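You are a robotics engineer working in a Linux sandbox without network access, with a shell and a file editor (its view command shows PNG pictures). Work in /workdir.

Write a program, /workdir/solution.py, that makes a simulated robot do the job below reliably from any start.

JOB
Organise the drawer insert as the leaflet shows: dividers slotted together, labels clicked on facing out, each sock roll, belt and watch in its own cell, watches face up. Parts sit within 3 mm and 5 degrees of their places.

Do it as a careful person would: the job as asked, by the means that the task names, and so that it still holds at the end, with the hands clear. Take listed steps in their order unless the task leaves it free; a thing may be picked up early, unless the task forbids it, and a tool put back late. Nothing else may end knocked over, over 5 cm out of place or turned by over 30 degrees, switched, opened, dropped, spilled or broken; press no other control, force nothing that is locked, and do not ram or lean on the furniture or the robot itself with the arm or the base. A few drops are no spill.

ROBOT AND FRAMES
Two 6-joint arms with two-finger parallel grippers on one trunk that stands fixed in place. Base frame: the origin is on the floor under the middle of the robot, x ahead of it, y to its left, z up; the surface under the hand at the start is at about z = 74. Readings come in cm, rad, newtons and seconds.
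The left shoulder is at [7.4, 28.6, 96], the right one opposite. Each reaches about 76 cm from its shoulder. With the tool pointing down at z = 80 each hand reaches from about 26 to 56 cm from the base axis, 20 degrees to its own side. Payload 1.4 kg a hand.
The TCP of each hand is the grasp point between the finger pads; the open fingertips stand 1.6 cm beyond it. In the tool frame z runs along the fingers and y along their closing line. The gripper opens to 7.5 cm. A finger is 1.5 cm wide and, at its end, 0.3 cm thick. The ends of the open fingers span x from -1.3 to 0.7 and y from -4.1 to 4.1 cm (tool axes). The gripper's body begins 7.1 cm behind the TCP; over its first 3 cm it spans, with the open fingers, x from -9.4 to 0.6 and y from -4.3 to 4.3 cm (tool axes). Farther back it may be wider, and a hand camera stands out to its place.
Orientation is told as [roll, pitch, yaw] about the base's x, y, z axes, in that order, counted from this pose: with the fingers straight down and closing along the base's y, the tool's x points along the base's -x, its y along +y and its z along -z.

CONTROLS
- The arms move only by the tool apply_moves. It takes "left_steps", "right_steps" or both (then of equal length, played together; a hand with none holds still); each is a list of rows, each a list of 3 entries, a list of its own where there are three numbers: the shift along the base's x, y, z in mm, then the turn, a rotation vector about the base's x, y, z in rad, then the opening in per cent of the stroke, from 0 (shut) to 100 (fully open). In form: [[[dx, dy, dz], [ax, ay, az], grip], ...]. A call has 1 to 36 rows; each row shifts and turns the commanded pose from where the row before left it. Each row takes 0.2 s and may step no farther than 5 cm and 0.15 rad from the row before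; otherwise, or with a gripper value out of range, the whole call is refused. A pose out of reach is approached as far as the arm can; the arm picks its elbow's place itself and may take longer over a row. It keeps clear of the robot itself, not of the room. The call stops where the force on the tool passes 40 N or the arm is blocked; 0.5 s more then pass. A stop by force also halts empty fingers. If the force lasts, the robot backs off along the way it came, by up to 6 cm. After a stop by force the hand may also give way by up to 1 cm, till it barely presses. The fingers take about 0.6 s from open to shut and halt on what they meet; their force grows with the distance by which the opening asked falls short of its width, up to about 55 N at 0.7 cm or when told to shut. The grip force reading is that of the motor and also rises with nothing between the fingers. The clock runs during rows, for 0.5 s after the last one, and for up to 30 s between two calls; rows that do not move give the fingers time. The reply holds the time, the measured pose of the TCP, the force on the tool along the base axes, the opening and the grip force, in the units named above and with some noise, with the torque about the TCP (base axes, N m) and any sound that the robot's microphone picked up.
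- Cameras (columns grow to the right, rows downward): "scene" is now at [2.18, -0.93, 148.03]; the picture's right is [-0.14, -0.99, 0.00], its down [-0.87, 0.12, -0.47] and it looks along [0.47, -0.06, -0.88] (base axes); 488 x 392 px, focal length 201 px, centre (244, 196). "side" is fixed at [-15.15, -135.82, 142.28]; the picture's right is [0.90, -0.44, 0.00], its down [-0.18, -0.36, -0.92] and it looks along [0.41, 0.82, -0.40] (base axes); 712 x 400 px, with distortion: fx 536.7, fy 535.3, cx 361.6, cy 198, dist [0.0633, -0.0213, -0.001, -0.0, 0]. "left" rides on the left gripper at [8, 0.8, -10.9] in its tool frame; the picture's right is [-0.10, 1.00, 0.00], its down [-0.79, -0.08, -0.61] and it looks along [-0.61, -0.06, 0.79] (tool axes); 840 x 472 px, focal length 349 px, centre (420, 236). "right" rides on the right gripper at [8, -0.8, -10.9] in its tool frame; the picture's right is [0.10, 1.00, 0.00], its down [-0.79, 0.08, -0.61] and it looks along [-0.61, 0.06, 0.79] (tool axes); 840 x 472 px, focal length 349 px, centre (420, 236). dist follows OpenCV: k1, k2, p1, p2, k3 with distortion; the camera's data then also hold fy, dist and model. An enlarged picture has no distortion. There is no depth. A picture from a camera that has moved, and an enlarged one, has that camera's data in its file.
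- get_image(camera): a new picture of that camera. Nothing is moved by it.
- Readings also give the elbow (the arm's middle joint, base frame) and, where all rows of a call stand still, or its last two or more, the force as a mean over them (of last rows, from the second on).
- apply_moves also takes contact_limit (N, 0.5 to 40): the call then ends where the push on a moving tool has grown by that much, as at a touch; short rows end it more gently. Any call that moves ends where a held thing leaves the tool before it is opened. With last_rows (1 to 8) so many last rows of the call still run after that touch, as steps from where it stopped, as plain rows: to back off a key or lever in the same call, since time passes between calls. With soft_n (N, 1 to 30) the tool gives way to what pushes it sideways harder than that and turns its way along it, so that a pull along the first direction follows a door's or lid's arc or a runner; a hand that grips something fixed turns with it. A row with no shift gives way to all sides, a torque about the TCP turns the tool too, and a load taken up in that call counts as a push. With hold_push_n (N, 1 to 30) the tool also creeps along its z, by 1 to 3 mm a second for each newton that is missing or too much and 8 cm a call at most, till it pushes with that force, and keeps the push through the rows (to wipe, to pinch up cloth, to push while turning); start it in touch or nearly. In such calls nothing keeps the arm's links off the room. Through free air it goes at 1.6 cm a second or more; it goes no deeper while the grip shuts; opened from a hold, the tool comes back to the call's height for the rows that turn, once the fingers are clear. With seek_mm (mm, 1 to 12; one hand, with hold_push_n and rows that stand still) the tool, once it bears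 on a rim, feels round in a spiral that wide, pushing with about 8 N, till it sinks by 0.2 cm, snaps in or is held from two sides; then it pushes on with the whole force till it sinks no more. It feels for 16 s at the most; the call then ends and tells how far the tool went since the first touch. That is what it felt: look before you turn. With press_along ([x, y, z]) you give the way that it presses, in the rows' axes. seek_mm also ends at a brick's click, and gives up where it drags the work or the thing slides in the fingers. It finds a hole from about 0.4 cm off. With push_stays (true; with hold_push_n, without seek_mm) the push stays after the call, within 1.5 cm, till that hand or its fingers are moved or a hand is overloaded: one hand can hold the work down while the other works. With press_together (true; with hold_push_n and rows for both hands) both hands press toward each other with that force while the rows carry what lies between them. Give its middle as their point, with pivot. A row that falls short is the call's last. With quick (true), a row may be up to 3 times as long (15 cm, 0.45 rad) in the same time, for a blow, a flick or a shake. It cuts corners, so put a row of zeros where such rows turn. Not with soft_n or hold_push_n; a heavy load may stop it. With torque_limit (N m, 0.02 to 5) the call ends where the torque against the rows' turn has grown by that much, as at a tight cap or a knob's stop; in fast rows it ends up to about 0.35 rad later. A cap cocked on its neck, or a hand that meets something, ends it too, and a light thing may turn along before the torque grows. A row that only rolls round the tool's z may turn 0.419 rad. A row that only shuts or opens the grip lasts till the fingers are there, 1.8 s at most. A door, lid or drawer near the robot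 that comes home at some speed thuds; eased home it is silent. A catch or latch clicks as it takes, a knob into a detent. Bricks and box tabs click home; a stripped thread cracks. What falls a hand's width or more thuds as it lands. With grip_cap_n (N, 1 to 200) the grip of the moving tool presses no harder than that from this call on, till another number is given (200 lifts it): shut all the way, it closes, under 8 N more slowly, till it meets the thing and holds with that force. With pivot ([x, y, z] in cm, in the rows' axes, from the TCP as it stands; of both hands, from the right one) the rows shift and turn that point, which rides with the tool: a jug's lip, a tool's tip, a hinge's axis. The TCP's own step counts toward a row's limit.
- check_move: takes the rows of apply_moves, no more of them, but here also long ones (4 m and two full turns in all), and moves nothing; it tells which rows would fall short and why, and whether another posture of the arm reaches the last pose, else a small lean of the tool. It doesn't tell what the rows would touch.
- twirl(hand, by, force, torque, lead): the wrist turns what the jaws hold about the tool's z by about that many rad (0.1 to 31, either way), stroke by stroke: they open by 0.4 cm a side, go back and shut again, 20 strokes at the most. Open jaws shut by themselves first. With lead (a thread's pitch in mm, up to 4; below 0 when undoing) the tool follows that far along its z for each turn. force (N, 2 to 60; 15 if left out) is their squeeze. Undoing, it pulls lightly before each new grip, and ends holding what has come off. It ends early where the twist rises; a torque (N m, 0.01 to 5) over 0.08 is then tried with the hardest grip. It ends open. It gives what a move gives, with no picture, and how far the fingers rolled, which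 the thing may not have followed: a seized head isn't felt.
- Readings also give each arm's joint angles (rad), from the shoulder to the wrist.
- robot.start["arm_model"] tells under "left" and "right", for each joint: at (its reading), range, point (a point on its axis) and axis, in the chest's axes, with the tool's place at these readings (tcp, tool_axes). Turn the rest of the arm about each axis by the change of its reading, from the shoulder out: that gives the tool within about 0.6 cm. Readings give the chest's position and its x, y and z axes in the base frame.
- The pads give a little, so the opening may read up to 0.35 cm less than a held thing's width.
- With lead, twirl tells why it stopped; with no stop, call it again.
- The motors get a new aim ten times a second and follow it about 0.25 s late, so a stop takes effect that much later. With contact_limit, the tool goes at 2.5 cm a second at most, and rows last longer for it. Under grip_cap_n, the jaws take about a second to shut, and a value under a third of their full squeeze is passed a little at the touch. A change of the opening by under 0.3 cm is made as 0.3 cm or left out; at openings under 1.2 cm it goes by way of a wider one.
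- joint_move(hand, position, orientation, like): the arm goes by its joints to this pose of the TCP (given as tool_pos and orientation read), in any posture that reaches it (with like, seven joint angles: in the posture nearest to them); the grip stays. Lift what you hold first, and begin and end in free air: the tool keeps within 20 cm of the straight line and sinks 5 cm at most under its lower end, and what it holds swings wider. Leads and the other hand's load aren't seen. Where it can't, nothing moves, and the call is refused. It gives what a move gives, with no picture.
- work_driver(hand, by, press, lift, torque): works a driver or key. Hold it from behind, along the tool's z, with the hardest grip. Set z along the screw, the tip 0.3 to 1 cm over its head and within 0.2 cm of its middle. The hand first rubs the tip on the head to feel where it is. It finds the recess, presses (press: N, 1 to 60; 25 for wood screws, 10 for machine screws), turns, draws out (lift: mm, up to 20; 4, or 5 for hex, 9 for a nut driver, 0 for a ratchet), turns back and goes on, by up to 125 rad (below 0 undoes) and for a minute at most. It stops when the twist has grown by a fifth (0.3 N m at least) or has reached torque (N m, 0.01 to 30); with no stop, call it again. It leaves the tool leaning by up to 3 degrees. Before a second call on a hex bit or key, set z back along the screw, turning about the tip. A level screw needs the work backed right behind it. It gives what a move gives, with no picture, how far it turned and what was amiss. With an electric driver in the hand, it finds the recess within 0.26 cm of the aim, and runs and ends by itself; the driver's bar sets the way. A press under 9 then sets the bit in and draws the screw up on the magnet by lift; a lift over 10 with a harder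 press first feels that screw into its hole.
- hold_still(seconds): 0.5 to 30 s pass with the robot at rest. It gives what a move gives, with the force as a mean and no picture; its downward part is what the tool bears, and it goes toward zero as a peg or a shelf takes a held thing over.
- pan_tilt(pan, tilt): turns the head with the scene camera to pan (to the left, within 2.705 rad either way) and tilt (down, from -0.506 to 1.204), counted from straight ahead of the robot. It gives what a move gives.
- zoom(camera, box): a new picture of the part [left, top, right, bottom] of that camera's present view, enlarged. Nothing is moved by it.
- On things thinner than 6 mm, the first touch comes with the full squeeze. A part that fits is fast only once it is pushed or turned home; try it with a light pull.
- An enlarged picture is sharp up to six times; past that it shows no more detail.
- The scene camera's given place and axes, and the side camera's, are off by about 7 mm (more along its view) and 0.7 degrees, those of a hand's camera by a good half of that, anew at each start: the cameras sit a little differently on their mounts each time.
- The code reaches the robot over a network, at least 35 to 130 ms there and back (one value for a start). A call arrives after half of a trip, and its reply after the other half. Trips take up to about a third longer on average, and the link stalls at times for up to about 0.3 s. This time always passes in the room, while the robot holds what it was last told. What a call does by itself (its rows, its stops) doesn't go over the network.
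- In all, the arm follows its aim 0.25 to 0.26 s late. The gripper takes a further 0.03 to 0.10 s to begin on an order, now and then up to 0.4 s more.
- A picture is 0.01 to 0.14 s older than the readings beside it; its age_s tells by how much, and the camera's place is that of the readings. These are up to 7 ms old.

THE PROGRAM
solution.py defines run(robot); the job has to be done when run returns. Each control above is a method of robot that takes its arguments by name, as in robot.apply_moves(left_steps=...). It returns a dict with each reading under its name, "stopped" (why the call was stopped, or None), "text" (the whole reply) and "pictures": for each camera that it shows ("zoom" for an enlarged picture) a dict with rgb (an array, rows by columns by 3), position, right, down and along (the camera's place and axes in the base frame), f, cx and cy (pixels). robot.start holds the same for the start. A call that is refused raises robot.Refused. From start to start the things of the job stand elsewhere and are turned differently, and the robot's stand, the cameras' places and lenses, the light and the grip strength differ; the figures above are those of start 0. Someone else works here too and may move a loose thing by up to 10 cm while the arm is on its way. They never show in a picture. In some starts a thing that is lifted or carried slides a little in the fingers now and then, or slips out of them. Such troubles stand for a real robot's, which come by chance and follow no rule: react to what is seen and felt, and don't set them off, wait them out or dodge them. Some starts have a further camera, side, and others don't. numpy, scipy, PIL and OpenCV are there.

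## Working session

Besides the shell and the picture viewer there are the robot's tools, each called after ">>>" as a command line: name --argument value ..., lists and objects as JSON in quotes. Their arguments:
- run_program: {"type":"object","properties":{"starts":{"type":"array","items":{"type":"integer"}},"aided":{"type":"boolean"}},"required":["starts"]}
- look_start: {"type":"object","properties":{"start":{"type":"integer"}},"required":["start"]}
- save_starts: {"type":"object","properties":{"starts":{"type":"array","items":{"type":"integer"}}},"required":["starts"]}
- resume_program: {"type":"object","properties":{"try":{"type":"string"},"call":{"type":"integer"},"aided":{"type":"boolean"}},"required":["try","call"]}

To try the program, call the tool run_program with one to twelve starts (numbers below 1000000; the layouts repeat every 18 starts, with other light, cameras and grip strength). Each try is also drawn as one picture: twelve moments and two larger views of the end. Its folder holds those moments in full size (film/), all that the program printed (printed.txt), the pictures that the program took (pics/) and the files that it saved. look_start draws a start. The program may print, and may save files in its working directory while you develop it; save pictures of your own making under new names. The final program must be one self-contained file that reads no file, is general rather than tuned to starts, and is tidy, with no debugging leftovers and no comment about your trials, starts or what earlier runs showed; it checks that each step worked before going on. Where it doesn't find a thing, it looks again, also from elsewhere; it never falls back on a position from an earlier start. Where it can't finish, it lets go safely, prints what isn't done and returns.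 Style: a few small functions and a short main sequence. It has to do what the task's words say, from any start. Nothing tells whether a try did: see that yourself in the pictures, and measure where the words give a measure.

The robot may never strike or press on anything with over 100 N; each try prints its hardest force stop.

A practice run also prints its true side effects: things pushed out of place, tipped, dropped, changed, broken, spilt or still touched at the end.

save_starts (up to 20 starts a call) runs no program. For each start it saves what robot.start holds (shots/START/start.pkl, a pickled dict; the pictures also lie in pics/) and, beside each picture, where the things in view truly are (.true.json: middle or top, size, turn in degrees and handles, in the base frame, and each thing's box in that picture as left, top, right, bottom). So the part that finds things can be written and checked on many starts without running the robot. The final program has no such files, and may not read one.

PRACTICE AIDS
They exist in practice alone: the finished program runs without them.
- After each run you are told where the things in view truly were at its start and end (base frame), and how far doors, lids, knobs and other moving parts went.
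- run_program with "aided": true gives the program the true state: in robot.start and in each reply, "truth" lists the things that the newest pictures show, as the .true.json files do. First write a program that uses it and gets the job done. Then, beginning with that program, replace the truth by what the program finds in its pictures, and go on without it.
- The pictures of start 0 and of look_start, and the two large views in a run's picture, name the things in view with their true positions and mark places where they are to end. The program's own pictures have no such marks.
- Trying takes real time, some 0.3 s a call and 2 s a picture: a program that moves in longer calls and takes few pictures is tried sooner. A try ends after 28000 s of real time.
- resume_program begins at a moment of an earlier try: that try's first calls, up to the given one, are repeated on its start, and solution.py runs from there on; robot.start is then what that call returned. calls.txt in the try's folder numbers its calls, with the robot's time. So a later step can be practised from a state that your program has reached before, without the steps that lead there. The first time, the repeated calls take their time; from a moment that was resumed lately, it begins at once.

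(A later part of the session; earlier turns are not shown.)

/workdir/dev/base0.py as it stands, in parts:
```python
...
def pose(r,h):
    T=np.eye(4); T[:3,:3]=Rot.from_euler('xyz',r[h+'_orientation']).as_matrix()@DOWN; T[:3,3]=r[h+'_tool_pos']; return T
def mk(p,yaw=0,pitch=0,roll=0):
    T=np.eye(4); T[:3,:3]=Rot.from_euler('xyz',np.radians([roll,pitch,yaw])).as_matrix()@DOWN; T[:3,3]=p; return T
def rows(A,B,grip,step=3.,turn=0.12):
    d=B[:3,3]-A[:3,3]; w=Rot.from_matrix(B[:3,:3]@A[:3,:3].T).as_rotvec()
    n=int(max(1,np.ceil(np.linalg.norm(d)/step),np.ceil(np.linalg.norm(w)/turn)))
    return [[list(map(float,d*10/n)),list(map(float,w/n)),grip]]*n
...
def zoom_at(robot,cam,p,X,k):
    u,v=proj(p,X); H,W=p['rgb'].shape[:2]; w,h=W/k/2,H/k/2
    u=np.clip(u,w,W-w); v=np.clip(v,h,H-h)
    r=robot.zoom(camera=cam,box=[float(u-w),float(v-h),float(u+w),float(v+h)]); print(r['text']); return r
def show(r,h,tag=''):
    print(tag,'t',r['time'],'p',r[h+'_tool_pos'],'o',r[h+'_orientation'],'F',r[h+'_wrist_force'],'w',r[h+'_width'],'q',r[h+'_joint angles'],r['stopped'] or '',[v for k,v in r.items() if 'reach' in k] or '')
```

View /workdir/dev/t2.png

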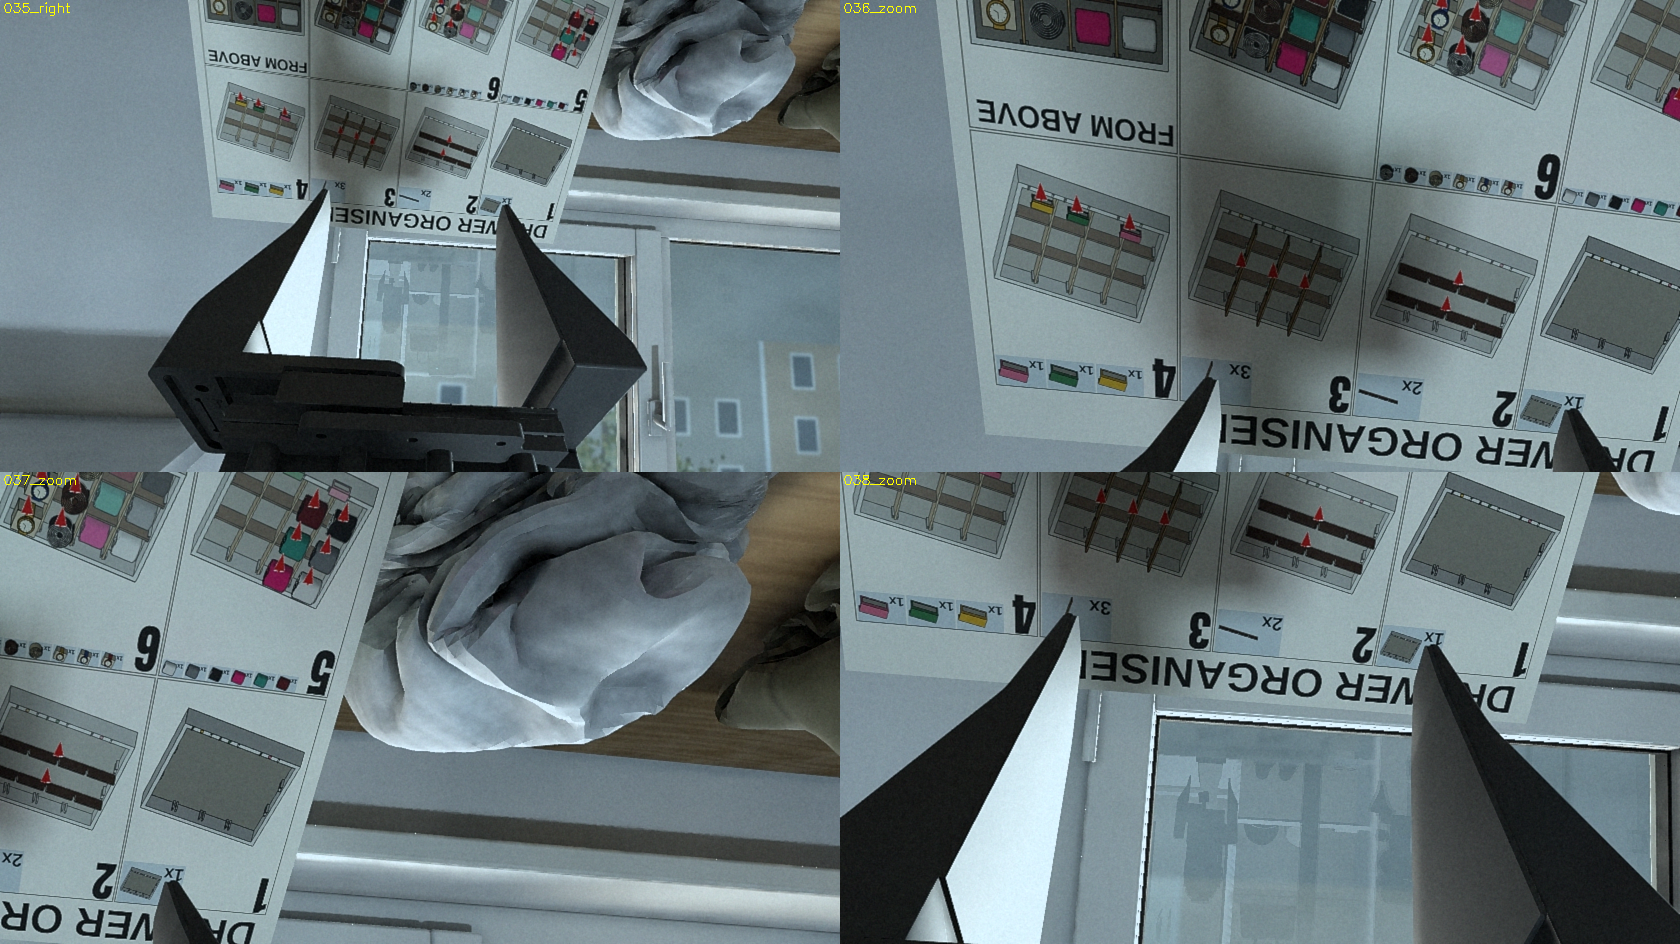

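View /workdir/dev/t.png

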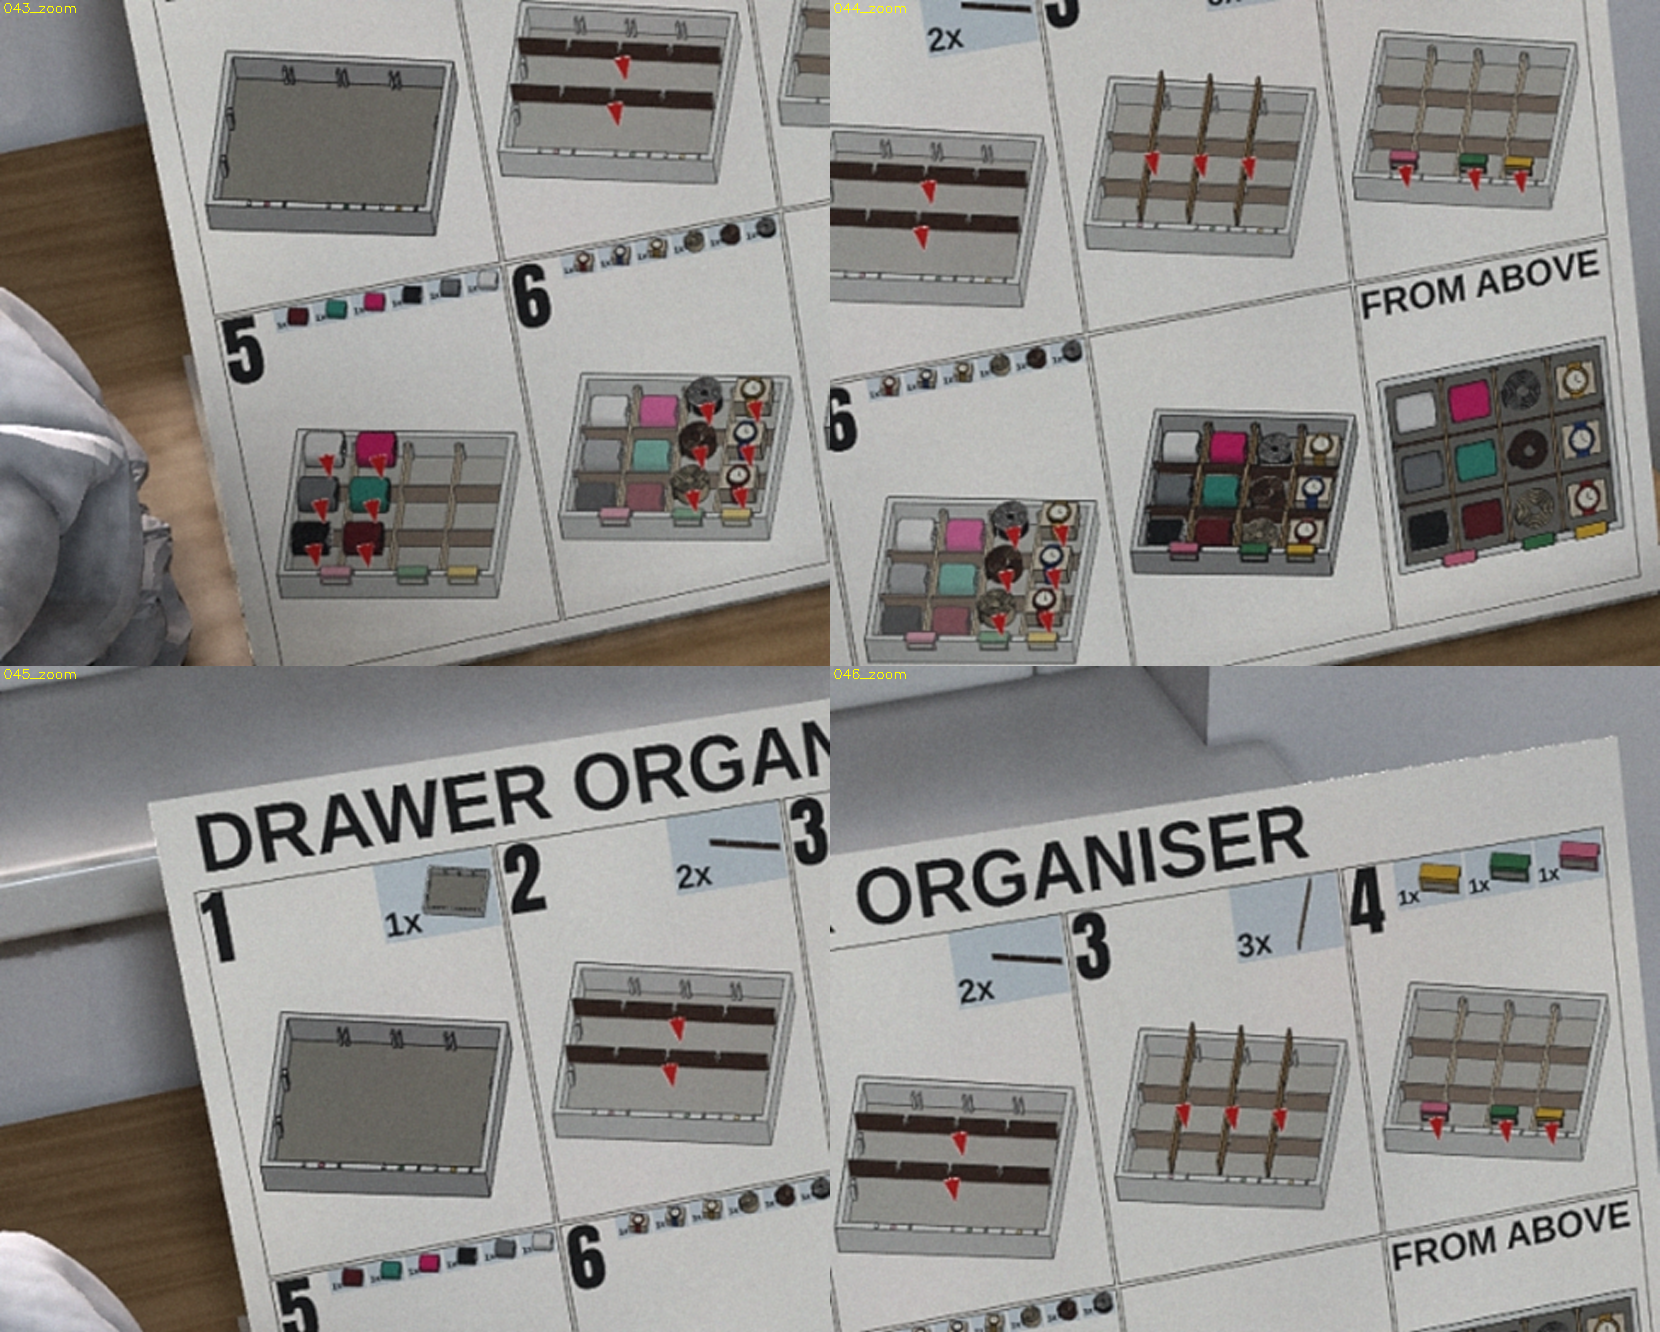

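```bash
cd /workdir; cat > dev/e2.py <<'E'
def run(robot):
    r=robot.start
    ins=[t for t in r['truth'] if t['name']=='drawer insert'][0]['centre']; c=np.array([ins[0],ins[1],0])
    a=rows(pose(r,'left'),mk([27,48,99],0),100,step=1); b=rows(pose(r,'right'),mk([27,-48,99],0),100,step=1)
    def two(r,A,B,n=14):
        o={}
        for h,T in(('left',A),('right',B)):
            P=pose(r,h); d=T[:3,3]-P[:3,3]; w=Rot.from_matrix(T[:3,:3]@P[:3,:3].T).as_rotvec()
            o[h+'_steps']=[[list(d*10/n),list(w/n),100]]*n
        return robot.apply_moves(**o)
    r=two(r,mk([29,46,97],20),mk([29,-46,97],-20))
    r=two(r,mk([13,55,100],70),mk([13,-55,100],-70)); show(r,'left'); show(r,'right')
    r=robot.pan_tilt(pan=0.05,tilt=1.0)
    p=robot.get_image(camera='scene')['pictures']['scene']
    zoom_at(robot,'scene',p,c+[0,0,78],4)
    zoom_at(robot,'scene',p,c+[0,36,76],3.2)
    zoom_at(robot,'scene',p,c+[0,-36,76],3.2)
    zoom_at(robot,'scene',p,c+[-9,42,76],6)
    zoom_at(robot,'scene',p,c+[11,42,76],6)
    zoom_at(robot,'scene',p,c+[30,-45,84],7)
E
cat dev/base0.py dev/e2.py > solution.py
```

```text
(no output)
```

>>> run_program --starts '[0,1,2,3,4,5,6,7,8]' --aided true

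```text
start 0: the program ran to its end; ended at 9 s after 10 calls; force stops 0; side effects: none; picture: runs/004_start0/film.png
truly, at the start (base frame, cm): drawer insert middle [35.5, -4.0, 78.0], turned -90.0 degrees; long divider middle [37.5, 16.5, 76.8], turned 0.0 degrees; long divider middle [37.5, 20.3, 76.8], turned 0.0 degrees; short divider middle [37.5, 24.1, 76.8], turned 0.0 degrees; short divider middle [37.5, 27.9, 76.8], turned 0.0 degrees; short divider middle [37.5, 31.7, 76.8], turned 0.0 degrees; sock roll middle [41.9, -26.0, 77.2], turned -96.0 degrees; sock roll middle [24.5, -34.8, 77.2], turned -90.0 degrees; sock roll middle [41.9, -43.6, 77.2], turned -84.0 degrees; sock roll middle [33.2, -26.0, 77.2], turned -96.0 degrees; sock roll middle [50.6, -30.6, 77.2], turned 127.0 degrees; sock roll middle [33.8, -45.8, 77.2], turned -98.0 degrees; coiled belt middle [50.6, -43.6, 76.3], turned -90.0 degrees; coiled belt middle [24.5, -26.0, 76.3], turned 20.0 degrees; coiled belt middle [33.2, -34.8, 76.3], turned 130.0 degrees; padded watch middle [53.0, -53.6, 76.2], turned 159.0 degrees
truly, at the end (base frame, cm): drawer insert middle [35.5, -4.0, 78.0], turned -90.0 degrees; long divider middle [37.5, 16.5, 76.8], turned 0.0 degrees; long divider middle [37.5, 20.3, 76.8], turned 0.0 degrees; short divider middle [37.5, 24.1, 76.8], turned 0.0 degrees; short divider middle [37.5, 27.9, 76.8], turned 0.0 degrees; short divider middle [37.5, 31.7, 76.8], turned 0.0 degrees; sock roll middle [41.9, -26.0, 77.2], turned -96.0 degrees; sock roll middle [24.5, -34.8, 77.2], turned -90.0 degrees; sock roll middle [41.9, -43.6, 77.2], turned -84.0 degrees; sock roll middle [33.2, -26.0, 77.2], turned -96.0 degrees; sock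 roll middle [50.6, -30.6, 77.2], turned 127.0 degrees; sock roll middle [33.8, -45.8, 77.2], turned -98.0 degrees; coiled belt middle [50.6, -43.6, 76.3], turned -90.0 degrees; coiled belt middle [24.5, -26.0, 76.3], turned 20.0 degrees; coiled belt middle [33.2, -34.8, 76.3], turned 130.0 degrees; padded watch middle [53.0, -53.6, 76.2], turned 159.0 degrees
 t 6.8 p [13.42, 55.02, 100.04] o [-0.002, -0.004, 1.204] F [-0.3, -1.2, -1.1] w 7.5 q [-1.272, 0.122, 0.0, 1.614, 1.401, 1.569, -0.068]  
 t 6.8 p [12.87, -55.25, 100.05] o [-0.006, 0.004, -1.206] F [0.6, 1.4, -1.0] w 7.5 q [-1.288, 0.131, 0.0, 1.604, 1.41, 1.576, -0.082]  
4.00 times; it has an f, cx and cy of its own
3.20 times; it has an f, cx and cy of its own
3.20 times; it has an f, cx and cy of its own
6.00 times; it has an f, cx and cy of its own
6.00 times; it has an f, cx and cy of its own
7.00 times; it has an f, cx and cy of its own

start 1: the program ran to its end; ended at 8 s after 10 calls; force stops 0; side effects: none; picture: runs/004_start1/film.png
truly, at the start (base frame, cm): drawer insert middle [45.9, -4.0, 78.0], turned -91.0 degrees; long divider middle [48.2, 16.4, 76.8], turned -1.0 degrees; long divider middle [48.2, 20.2, 76.8], turned -1.0 degrees; short divider middle [48.3, 24.0, 76.8], turned -1.0 degrees; short divider middle [48.4, 27.8, 76.8], turned -1.0 degrees; short divider middle [48.4, 31.6, 76.8], turned -1.0 degrees; sock roll middle [51.9, -26.1, 77.2], turned -97.0 degrees; sock roll middle [34.4, -34.7, 77.2], turned -91.0 degrees; sock roll middle [51.7, -43.7, 77.2], turned -85.0 degrees; sock roll middle [43.2, -26.0, 77.2], turned -97.0 degrees; sock roll middle [60.5, -35.1, 77.2], turned -91.0 degrees; sock roll middle [43.0, -43.6, 77.2], turned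 -85.0 degrees; coiled belt middle [60.6, -48.8, 76.2], turned 144.0 degrees; coiled belt middle [34.5, -25.9, 76.3], turned 19.0 degrees; coiled belt middle [43.1, -34.8, 76.3], turned 129.0 degrees; padded watch middle [62.1, -25.4, 77.0], turned 55.0 degrees
truly, at the end (base frame, cm): drawer insert middle [45.9, -4.0, 78.0], turned -91.0 degrees; long divider middle [48.2, 16.4, 76.8], turned -1.0 degrees; long divider middle [48.2, 20.2, 76.8], turned -1.0 degrees; short divider middle [48.3, 24.0, 76.8], turned -1.0 degrees; short divider middle [48.4, 27.8, 76.8], turned -1.0 degrees; short divider middle [48.4, 31.6, 76.8], turned -1.0 degrees; sock roll middle [51.9, -26.1, 77.2], turned -97.0 degrees; sock roll middle [34.4, -34.7, 77.2], turned -91.0 degrees; sock roll middle [51.7, -43.7, 77.2], turned -85.0 degrees; sock roll middle [43.2, -26.0, 77.2], turned -97.0 degrees; sock roll middle [60.5, -35.1, 77.2], turned -91.0 degrees; sock roll middle [43.0, -43.6, 77.2], turned -85.0 degrees; coiled belt middle [60.6, -48.8, 76.2], turned 144.0 degrees; coiled belt middle [34.5, -25.9, 76.3], turned 19.0 degrees; coiled belt middle [43.1, -34.8, 76.3], turned 129.0 degrees; padded watch middle [62.1, -25.4, 77.0], turned 55.0 degrees
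 t 6.9 p [13.36, 55.2, 99.87] o [0.007, -0.023, 1.22] F [-0.1, -3.0, -1.7] w 7.51 q [-1.274, 0.112, 0.0, 1.63, 1.377, 1.576, -0.054]  
 t 6.9 p [13.47, -55.35, 99.95] o [-0.006, -0.016, -1.208] F [-0.9, 4.2, -2.5] w 7.51 q [-1.271, 0.126, 0.0, 1.613, 1.388, 1.576, -0.063]  
4.00 times; it has an f, cx and cy of its own
3.20 times; it has an f, cx and cy of its own
3.20 times; it has an f, cx and cy of its own
6.00 times; it has an f, cx and cy of its own
6.00 times; it has an f, cx and cy of its own
7.00 times; it has an f, cx and cy of its own

start 2: the program ran to its end; ended at 9 s after 10 calls; force stops 0; side effects: none; picture: runs/004_start2/film.png
truly, at the start (base frame, cm): drawer insert middle [40.5, 1.0, 78.0], turned -90.0 degrees; long divider middle [42.5, 21.5, 76.8], turned 0.0 degrees; long divider middle [42.5, 25.3, 76.8], turned 0.0 degrees; short divider middle [42.5, 29.1, 76.8], turned 0.0 degrees; short divider middle [42.5, 32.9, 76.8], turned 0.0 degrees; short divider middle [42.5, 36.7, 76.8], turned 0.0 degrees; sock roll middle [46.9, -21.0, 77.2], turned -96.0 degrees; sock roll middle [26.2, -30.8, 77.2], turned 58.0 degrees; sock roll middle [46.9, -38.6, 77.2], turned -84.0 degrees; sock roll middle [38.2, -21.0, 77.2], turned -96.0 degrees; sock roll middle [56.5, -28.2, 77.2], turned 8.0 degrees; sock roll middle [38.2, -38.6, 77.2], turned -84.0 degrees; coiled belt middle [55.6, -38.6, 76.3], turned -90.0 degrees; coiled belt middle [29.5, -21.0, 76.3], turned 20.0 degrees; coiled belt middle [39.8, -31.1, 76.3], turned 2.0 degrees; padded watch middle [55.6, -21.0, 77.0], turned -90.0 degrees
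truly, at the end (base frame, cm): drawer insert middle [40.5, 1.0, 78.0], turned -90.0 degrees; long divider middle [42.5, 21.5, 76.8], turned 0.0 degrees; long divider middle [42.5, 25.3, 76.8], turned 0.0 degrees; short divider middle [42.5, 29.1, 76.8], turned 0.0 degrees; short divider middle [42.5, 32.9, 76.8], turned 0.0 degrees; short divider middle [42.5, 36.7, 76.8], turned 0.0 degrees; sock roll middle [46.9, -21.0, 77.2], turned -96.0 degrees; sock roll middle [26.2, -30.8, 77.2], turned 58.0 degrees; sock roll middle [46.9, -38.6, 77.2], turned -84.0 degrees; sock roll middle [38.2, -21.0, 77.2], turned -96.0 degrees; sock roll middle [56.5, -28.2, 77.2], turned 8.0 degrees; sock roll middle [38.2, -38.6, 77.2], turned -84.0 degrees; coiled belt middle [55.6, -38.6, 76.3], turned -90.0 degrees; coiled belt middle [29.5, -21.0, 76.3], turned 20.0 degrees; coiled belt middle [39.8, -31.1, 76.3], turned 2.0 degrees; padded watch middle [55.6, -21.0, 77.0], turned -90.0 degrees
 t 6.9 p [13.09, 54.94, 99.49] o [-0.002, -0.004, 1.218] F [-0.6, -4.1, -2.8] w 7.5 q [-1.285, 0.117, 0.0, 1.642, 1.379, 1.567, -0.066]  
 t 6.9 p [13.42, -55.5, 99.88] o [-0.002, -0.007, -1.208] F [-0.3, 4.9, -2.5] w 7.5 q [-1.276, 0.138, 0.0, 1.602, 1.396, 1.573, -0.068]  
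4.00 times; it has an f, cx and cy of its own
3.20 times; it has an f, cx and cy of its own
3.20 times; it has an f, cx and cy of its own
5.99 times; it has an f, cx and cy of its own
5.99 times; it has an f, cx and cy of its own
7.00 times; it has an f, cx and cy of its own

start 3: the program ran to its end; ended at 9 s after 10 calls; force stops 0; side effects: none; picture: runs/004_start3/film.png
truly, at the start (base frame, cm): drawer insert middle [40.5, 6.0, 78.0], turned -90.0 degrees; long divider middle [42.5, 26.5, 76.8], turned 0.0 degrees; long divider middle [42.5, 30.3, 76.8], turned 0.0 degrees; short divider middle [42.5, 34.1, 76.8], turned 0.0 degrees; short divider middle [42.5, 37.9, 76.8], turned 0.0 degrees; short divider middle [42.5, 41.7, 76.8], turned 0.0 degrees; sock roll middle [46.9, -16.0, 77.2], turned -96.0 degrees; sock roll middle [29.5, -24.8, 77.2], turned -90.0 degrees; sock roll middle [46.9, -33.6, 77.2], turned -84.0 degrees; sock roll middle [38.2, -16.0, 77.2], turned -96.0 degrees; sock roll middle [57.2, -15.0, 77.2], turned 93.0 degrees; sock roll middle [35.3, -32.9, 77.2], turned -136.0 degrees; coiled belt middle [57.2, -30.1, 76.3], turned 128.0 degrees; coiled belt middle [29.5, -16.0, 76.3], turned 20.0 degrees; coiled belt middle [36.9, -24.4, 76.3], turned -96.0 degrees; padded watch middle [55.0, -43.7, 76.2], turned -172.0 degrees
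truly, at the end (base frame, cm): drawer insert middle [40.5, 6.0, 78.0], turned -90.0 degrees; long divider middle [42.5, 26.5, 76.8], turned 0.0 degrees; long divider middle [42.5, 30.3, 76.8], turned 0.0 degrees; short divider middle [42.5, 34.1, 76.8], turned 0.0 degrees; short divider middle [42.5, 37.9, 76.8], turned 0.0 degrees; short divider middle [42.5, 41.7, 76.8], turned 0.0 degrees; sock roll middle [46.9, -16.0, 77.2], turned -96.0 degrees; sock roll middle [29.5, -24.8, 77.2], turned -90.0 degrees; sock roll middle [46.9, -33.6, 77.2], turned -84.0 degrees; sock roll middle [38.2, -16.0, 77.2], turned -96.0 degrees; sock roll middle [57.2, -15.0, 77.2], turned 93.0 degrees; sock roll middle [35.3, -32.9, 77.2], turned -136.0 degrees; coiled belt middle [57.2, -30.1, 76.3], turned 128.0 degrees; coiled belt middle [29.5, -16.0, 76.3], turned 20.0 degrees; coiled belt middle [36.9, -24.4, 76.3], turned -96.0 degrees; padded watch middle [55.0, -43.7, 76.2], turned -172.0 degrees
 t 6.8 p [13.26, 55.04, 99.95] o [0.001, -0.007, 1.217] F [-1.4, -5.6, -3.3] w 7.51 q [-1.278, 0.119, 0.0, 1.621, 1.395, 1.573, -0.061]  
 t 6.8 p [13.0, -55.38, 100.0] o [-0.005, -0.005, -1.215] F [-1.2, 4.9, -3.8] w 7.51 q [-1.286, 0.131, 0.0, 1.606, 1.4, 1.574, -0.072]  
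4.00 times; it has an f, cx and cy of its own
3.20 times; it has an f, cx and cy of its own
3.20 times; it has an f, cx and cy of its own
6.00 times; it has an f, cx and cy of its own
6.00 times; it has an f, cx and cy of its own
7.00 times; it has an f, cx and cy of its own

start 4: the program ran to its end; ended at 8 s after 10 calls; force stops 0; side effects: none; picture: runs/004_start4/film.png
truly, at the start (base frame, cm): drawer insert middle [40.5, 6.0, 78.0], turned -90.0 degrees; long divider middle [42.5, 26.5, 76.8], turned 0.0 degrees; long divider middle [42.5, 30.3, 76.8], turned 0.0 degrees; short divider middle [42.5, 34.1, 76.8], turned 0.0 degrees; short divider middle [42.5, 37.9, 76.8], turned 0.0 degrees; short divider middle [42.5, 41.7, 76.8], turned 0.0 degrees; sock roll middle [46.9, -16.0, 77.2], turned -96.0 degrees; sock roll middle [29.5, -24.8, 77.2], turned -90.0 degrees; sock roll middle [46.9, -33.6, 77.2], turned -84.0 degrees; sock roll middle [39.9, -16.1, 77.2], turned 2.0 degrees; sock roll middle [55.1, -27.4, 77.2], turned -70.0 degrees; sock roll middle [38.0, -35.1, 77.2], turned -96.0 degrees; coiled belt middle [51.4, -43.6, 75.5], turned -136.0 degrees; coiled belt middle [29.5, -16.0, 76.3], turned 20.0 degrees; coiled belt middle [38.2, -24.8, 76.3], turned 130.0 degrees; padded watch middle [56.0, -18.5, 77.0], turned -48.0 degrees
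truly, at the end (base frame, cm): drawer insert middle [40.5, 6.0, 78.0], turned -90.0 degrees; long divider middle [42.5, 26.5, 76.8], turned 0.0 degrees; long divider middle [42.5, 30.3, 76.8], turned 0.0 degrees; short divider middle [42.5, 34.1, 76.8], turned 0.0 degrees; short divider middle [42.5, 37.9, 76.8], turned 0.0 degrees; short divider middle [42.5, 41.7, 76.8], turned 0.0 degrees; sock roll middle [46.9, -16.0, 77.2], turned -96.0 degrees; sock roll middle [29.5, -24.8, 77.2], turned -90.0 degrees; sock roll middle [46.9, -33.6, 77.2], turned -84.0 degrees; sock roll middle [39.9, -16.1, 77.2], turned 2.0 degrees; sock roll middle [55.1, -27.4, 77.2], turned -70.0 degrees; sock roll middle [38.0, -35.1, 77.2], turned -96.0 degrees; coiled belt middle [51.4, -43.6, 75.5], turned -136.0 degrees; coiled belt middle [29.5, -16.0, 76.3], turned 20.0 degrees; coiled belt middle [38.2, -24.8, 76.3], turned 130.0 degrees; padded watch middle [56.0, -18.5, 77.0], turned -48.0 degrees
 t 6.8 p [13.05, 54.89, 99.8] o [-0.005, -0.005, 1.206] F [-0.6, -5.8, -2.4] w 7.49 q [-1.285, 0.113, 0.0, 1.634, 1.391, 1.566, -0.08]  
 t 6.8 p [13.21, -54.78, 99.38] o [0.0, -0.004, -1.215] F [1.7, -0.7, -0.6] w 7.49 q [-1.278, 0.11, 0.0, 1.655, 1.374, 1.569, -0.063]  
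4.00 times; it has an f, cx and cy of its own
3.20 times; it has an f, cx and cy of its own
3.20 times; it has an f, cx and cy of its own
6.00 times; it has an f, cx and cy of its own
6.00 times; it has an f, cx and cy of its own
7.00 times; it has an f, cx and cy of its own

start 5: the program ran to its end; ended at 9 s after 10 calls; force stops 0; side effects: none; picture: runs/004_start5/film.png
truly, at the start (base frame, cm): drawer insert middle [45.5, 11.0, 78.0], turned -90.0 degrees; long divider middle [47.5, 31.5, 76.8], turned 0.0 degrees; long divider middle [47.5, 35.3, 76.8], turned 0.0 degrees; short divider middle [47.5, 39.1, 76.8], turned 0.0 degrees; short divider middle [47.5, 42.9, 76.8], turned 0.0 degrees; short divider middle [47.5, 46.7, 76.8], turned 0.0 degrees; sock roll middle [51.9, -11.0, 77.2], turned -96.0 degrees; sock roll middle [31.5, -20.2, 77.2], turned -99.0 degrees; sock roll middle [51.9, -28.6, 77.2], turned -84.0 degrees; sock roll middle [43.2, -11.0, 77.2], turned -96.0 degrees; sock roll middle [52.9, -37.8, 76.4], turned 26.0 degrees; sock roll middle [43.2, -28.6, 77.2], turned -84.0 degrees; coiled belt middle [59.4, -22.9, 76.3], turned 72.0 degrees; coiled belt middle [33.0, -11.8, 76.3], turned 78.0 degrees; coiled belt middle [43.2, -19.8, 76.3], turned 130.0 degrees; padded watch middle [63.1, -9.2, 77.0], turned 120.0 degrees
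truly, at the end (base frame, cm): drawer insert middle [45.5, 11.0, 78.0], turned -90.0 degrees; long divider middle [47.5, 31.5, 76.8], turned 0.0 degrees; long divider middle [47.5, 35.3, 76.8], turned 0.0 degrees; short divider middle [47.5, 39.1, 76.8], turned 0.0 degrees; short divider middle [47.5, 42.9, 76.8], turned 0.0 degrees; short divider middle [47.5, 46.7, 76.8], turned 0.0 degrees; sock roll middle [51.9, -11.0, 77.2], turned -96.0 degrees; sock roll middle [31.5, -20.2, 77.2], turned -99.0 degrees; sock roll middle [51.9, -28.6, 77.2], turned -84.0 degrees; sock roll middle [43.2, -11.0, 77.2], turned -96.0 degrees; sock roll middle [52.9, -37.8, 76.4], turned 26.0 degrees; sock roll middle [43.2, -28.6, 77.2], turned -84.0 degrees; coiled belt middle [59.4, -22.9, 76.3], turned 72.0 degrees; coiled belt middle [33.0, -11.8, 76.3], turned 78.0 degrees; coiled belt middle [43.2, -19.8, 76.3], turned 130.0 degrees; padded watch middle [63.1, -9.2, 77.0], turned 120.0 degrees
 t 7.0 p [13.36, 55.47, 99.89] o [0.002, -0.023, 1.213] F [0.6, -1.5, -1.5] w 7.5 q [-1.279, 0.12, 0.0, 1.618, 1.379, 1.571, -0.065]  
 t 7.0 p [13.02, -54.99, 99.83] o [-0.003, -0.018, -1.222] F [-0.1, 2.7, -0.1] w 7.5 q [-1.285, 0.105, 0.0, 1.641, 1.379, 1.573, -0.063]  
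4.00 times; it has an f, cx and cy of its own
3.20 times; it has an f, cx and cy of its own
3.20 times; it has an f, cx and cy of its own
5.99 times; it has an f, cx and cy of its own
5.99 times; it has an f, cx and cy of its own
7.00 times; it has an f, cx and cy of its own

start 6: the program ran to its end; ended at 9 s after 10 calls; force stops 0; side effects: none; picture: runs/004_start6/film.png
truly, at the start (base frame, cm): drawer insert middle [39.9, 1.9, 78.0], turned -90.0 degrees; long divider middle [41.8, 22.4, 76.8], turned 0.0 degrees; long divider middle [41.8, 26.2, 76.8], turned 0.0 degrees; short divider middle [41.8, 30.0, 76.8], turned 0.0 degrees; short divider middle [41.7, 33.8, 76.8], turned 0.0 degrees; short divider middle [41.7, 37.6, 76.8], turned 0.0 degrees; sock roll middle [46.4, -20.1, 77.2], turned -96.0 degrees; sock roll middle [29.0, -28.9, 77.2], turned -90.0 degrees; sock roll middle [44.6, -37.2, 77.2], turned 177.0 degrees; sock roll middle [37.7, -20.1, 77.2], turned -96.0 degrees; sock roll middle [57.0, -29.2, 77.2], turned 92.0 degrees; sock roll middle [37.7, -37.7, 77.2], turned -84.0 degrees; coiled belt middle [51.8, -48.8, 75.5], turned 57.0 degrees; coiled belt middle [28.9, -20.1, 76.3], turned 20.0 degrees; coiled belt middle [37.7, -28.9, 76.3], turned 130.0 degrees; padded watch middle [57.3, -21.2, 77.0], turned -62.0 degrees
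truly, at the end (base frame, cm): drawer insert middle [39.9, 1.9, 78.0], turned -90.0 degrees; long divider middle [41.8, 22.4, 76.8], turned 0.0 degrees; long divider middle [41.8, 26.2, 76.8], turned 0.0 degrees; short divider middle [41.8, 30.0, 76.8], turned 0.0 degrees; short divider middle [41.7, 33.8, 76.8], turned 0.0 degrees; short divider middle [41.7, 37.6, 76.8], turned 0.0 degrees; sock roll middle [46.4, -20.1, 77.2], turned -96.0 degrees; sock roll middle [29.0, -28.9, 77.2], turned -90.0 degrees; sock roll middle [44.6, -37.2, 77.2], turned 177.0 degrees; sock roll middle [37.7, -20.1, 77.2], turned -96.0 degrees; sock roll middle [57.0, -29.2, 77.2], turned 92.0 degrees; sock roll middle [37.7, -37.7, 77.2], turned -84.0 degrees; coiled belt middle [51.8, -48.8, 75.5], turned 57.0 degrees; coiled belt middle [28.9, -20.1, 76.3], turned 20.0 degrees; coiled belt middle [37.7, -28.9, 76.3], turned 130.0 degrees; padded watch middle [57.3, -21.2, 77.0], turned -62.0 degrees
 t 7.0 p [13.32, 55.18, 99.92] o [-0.009, -0.007, 1.209] F [-0.4, -0.4, -0.5] w 7.49 q [-1.281, 0.124, 0.0, 1.614, 1.395, 1.562, -0.072]  
 t 7.0 p [12.96, -55.13, 99.94] o [0.0, -0.004, -1.208] F [0.1, 4.2, -2.9] w 7.49 q [-1.288, 0.122, 0.0, 1.618, 1.398, 1.571, -0.079]  
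4.00 times; it has an f, cx and cy of its own
3.20 times; it has an f, cx and cy of its own
3.20 times; it has an f, cx and cy of its own
5.99 times; it has an f, cx and cy of its own
5.99 times; it has an f, cx and cy of its own
7.00 times; it has an f, cx and cy of its own

start 7: the program ran to its end; ended at 8 s after 10 calls; force stops 0; side effects: none; picture: runs/004_start7/film.png
truly, at the start (base frame, cm): drawer insert middle [45.5, -4.0, 78.0], turned -90.0 degrees; long divider middle [47.5, 16.5, 76.8], turned 0.0 degrees; long divider middle [47.5, 20.3, 76.8], turned 0.0 degrees; short divider middle [47.5, 24.1, 76.8], turned 0.0 degrees; short divider middle [47.5, 27.9, 76.8], turned 0.0 degrees; short divider middle [47.5, 31.7, 76.8], turned 0.0 degrees; sock roll middle [51.9, -26.0, 77.2], turned -96.0 degrees; sock roll middle [31.8, -39.0, 77.2], turned -148.0 degrees; sock roll middle [51.9, -43.6, 77.2], turned -84.0 degrees; sock roll middle [43.2, -26.0, 77.2], turned -96.0 degrees; sock roll middle [60.6, -34.8, 77.2], turned -90.0 degrees; sock roll middle [42.3, -45.5, 77.2], turned 7.0 degrees; coiled belt middle [62.1, -46.1, 76.3], turned -130.0 degrees; coiled belt middle [32.0, -29.2, 76.3], turned 178.0 degrees; coiled belt middle [43.2, -34.8, 76.3], turned 130.0 degrees; padded watch middle [60.6, -26.0, 77.0], turned -90.0 degrees
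truly, at the end (base frame, cm): drawer insert middle [45.5, -4.0, 78.0], turned -90.0 degrees; long divider middle [47.5, 16.5, 76.8], turned 0.0 degrees; long divider middle [47.5, 20.3, 76.8], turned 0.0 degrees; short divider middle [47.5, 24.1, 76.8], turned 0.0 degrees; short divider middle [47.5, 27.9, 76.8], turned 0.0 degrees; short divider middle [47.5, 31.7, 76.8], turned 0.0 degrees; sock roll middle [51.9, -26.0, 77.2], turned -96.0 degrees; sock roll middle [31.8, -39.0, 77.2], turned -148.0 degrees; sock roll middle [51.9, -43.6, 77.2], turned -84.0 degrees; sock roll middle [43.2, -26.0, 77.2], turned -96.0 degrees; sock roll middle [60.6, -34.8, 77.2], turned -90.0 degrees; sock roll middle [42.3, -45.5, 77.2], turned 7.0 degrees; coiled belt middle [62.1, -46.1, 76.3], turned -130.0 degrees; coiled belt middle [32.0, -29.2, 76.3], turned 178.0 degrees; coiled belt middle [43.2, -34.8, 76.3], turned 130.0 degrees; padded watch middle [60.6, -26.0, 77.0], turned -90.0 degrees
 t 6.8 p [13.07, 55.17, 99.73] o [0.002, -0.009, 1.21] F [-0.4, -4.5, -2.5] w 7.5 q [-1.285, 0.12, 0.0, 1.628, 1.384, 1.571, -0.075]  
 t 6.8 p [13.3, -55.04, 99.41] o [-0.004, -0.014, -1.211] F [-0.5, 6.5, -3.7] w 7.5 q [-1.276, 0.112, 0.0, 1.649, 1.368, 1.573, -0.063]  
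4.00 times; it has an f, cx and cy of its own
3.20 times; it has an f, cx and cy of its own
3.20 times; it has an f, cx and cy of its own
6.00 times; it has an f, cx and cy of its own
6.00 times; it has an f, cx and cy of its own
7.00 times; it has an f, cx and cy of its own

start 8: the program ran to its end; ended at 9 s after 10 calls; force stops 0; side effects: none; picture: runs/004_start8/film.png
truly, at the start (base frame, cm): drawer insert middle [35.5, 6.0, 78.0], turned -90.0 degrees; long divider middle [37.5, 26.5, 76.8], turned 0.0 degrees; long divider middle [37.5, 30.3, 76.8], turned 0.0 degrees; short divider middle [37.5, 34.1, 76.8], turned 0.0 degrees; short divider middle [37.5, 37.9, 76.8], turned 0.0 degrees; short divider middle [37.5, 41.7, 76.8], turned 0.0 degrees; sock roll middle [41.9, -16.0, 77.2], turned -96.0 degrees; sock roll middle [24.6, -26.9, 77.2], turned 15.0 degrees; sock roll middle [41.9, -33.6, 77.2], turned -84.0 degrees; sock roll middle [33.2, -16.0, 77.2], turned -96.0 degrees; sock roll middle [51.5, -29.4, 77.2], turned 112.0 degrees; sock roll middle [28.9, -37.3, 77.2], turned -101.0 degrees; coiled belt middle [47.1, -43.5, 75.5], turned 95.0 degrees; coiled belt middle [24.5, -16.0, 76.3], turned 20.0 degrees; coiled belt middle [33.2, -24.8, 76.3], turned 130.0 degrees; padded watch middle [50.9, -13.7, 77.0], turned -173.0 degrees
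truly, at the end (base frame, cm): drawer insert middle [35.5, 6.0, 78.0], turned -90.0 degrees; long divider middle [37.5, 26.5, 76.8], turned 0.0 degrees; long divider middle [37.5, 30.3, 76.8], turned 0.0 degrees; short divider middle [37.5, 34.1, 76.8], turned 0.0 degrees; short divider middle [37.5, 37.9, 76.8], turned 0.0 degrees; short divider middle [37.5, 41.7, 76.8], turned 0.0 degrees; sock roll middle [41.9, -16.0, 77.2], turned -96.0 degrees; sock roll middle [24.6, -26.9, 77.2], turned 15.0 degrees; sock roll middle [41.9, -33.6, 77.2], turned -84.0 degrees; sock roll middle [33.2, -16.0, 77.2], turned -96.0 degrees; sock roll middle [51.5, -29.4, 77.2], turned 112.0 degrees; sock roll middle [28.9, -37.3, 77.2], turned -101.0 degrees; coiled belt middle [47.1, -43.5, 75.5], turned 95.0 degrees; coiled belt middle [24.5, -16.0, 76.3], turned 20.0 degrees; coiled belt middle [33.2, -24.8, 76.3], turned 130.0 degrees; padded watch middle [50.9, -13.7, 77.0], turned -173.0 degrees
 t 6.9 p [13.12, 55.19, 99.86] o [-0.002, -0.009, 1.202] F [-0.1, -3.7, -1.5] w 7.5 q [-1.283, 0.12, 0.0, 1.621, 1.391, 1.569, -0.08]  
 t 6.9 p [13.45, -55.21, 99.59] o [-0.009, -0.021, -1.211] F [-0.2, 4.1, -2.4] w 7.5 q [-1.269, 0.113, 0.0, 1.639, 1.368, 1.578, -0.059]  
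4.00 times; it has an f, cx and cy of its own
3.20 times; it has an f, cx and cy of its own
3.20 times; it has an f, cx and cy of its own
6.00 times; it has an f, cx and cy of its own
6.00 times; it has an f, cx and cy of its own
7.00 times; it has an f, cx and cy of its own
```

```bash
cd /workdir; sed -i 's/; print(r\[.text.\]); return r/; return r/' dev/base0.py; sed -i "s/; show(r,'left'); show(r,'right')//" dev/e2.py; cat dev/base0.py dev/e2.py > solution.py; ls runs/004_start0/pics; cat > dev/lab.py <<'E'
import sys,glob,cv2,numpy as np,json
def load(f):
    p=json.load(open(f[:-4]+'.json')); p={k:np.array(v) if isinstance(v,list) else v for k,v in p.items()}; p['rgb']=cv2.imread(f)[:,:,::-1]; return p
ims=[]
for s in map(int,sys.argv[1:]):
    d=glob.glob(f'runs/00[45]_start{s}')[0]
    a=cv2.imread(d+'/pics/008_zoom.png');b=cv2.imread(d+'/pics/009_zoom.png')
    im=np.vstack([b[:,40:400],a[:,40:400]]); cv2.putText(im,str(s),(10,30),0,1,(0,0,255),2); ims.append(im)
while len(ims)%5: ims.append(ims[0]*0)
cv2.imwrite('dev/t.png',np.vstack([np.hstack(ims[i:i+5]) for i in range(0,len(ims),5)]))
E
python3 dev/lab.py 0 1 2 3 4 5 6 7 8
```

```text
000_left.json
000_left.png
000_right.json
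000_right.png
000_scene.json
000_scene.png
000_side.json
000_side.png
005_scene.json
005_scene.png
006_zoom.json
006_zoom.png
007_zoom.json
007_zoom.png
008_zoom.json
008_zoom.png
009_zoom.json
009_zoom.png
010_zoom.json
010_zoom.png
011_zoom.json
011_zoom.png
```

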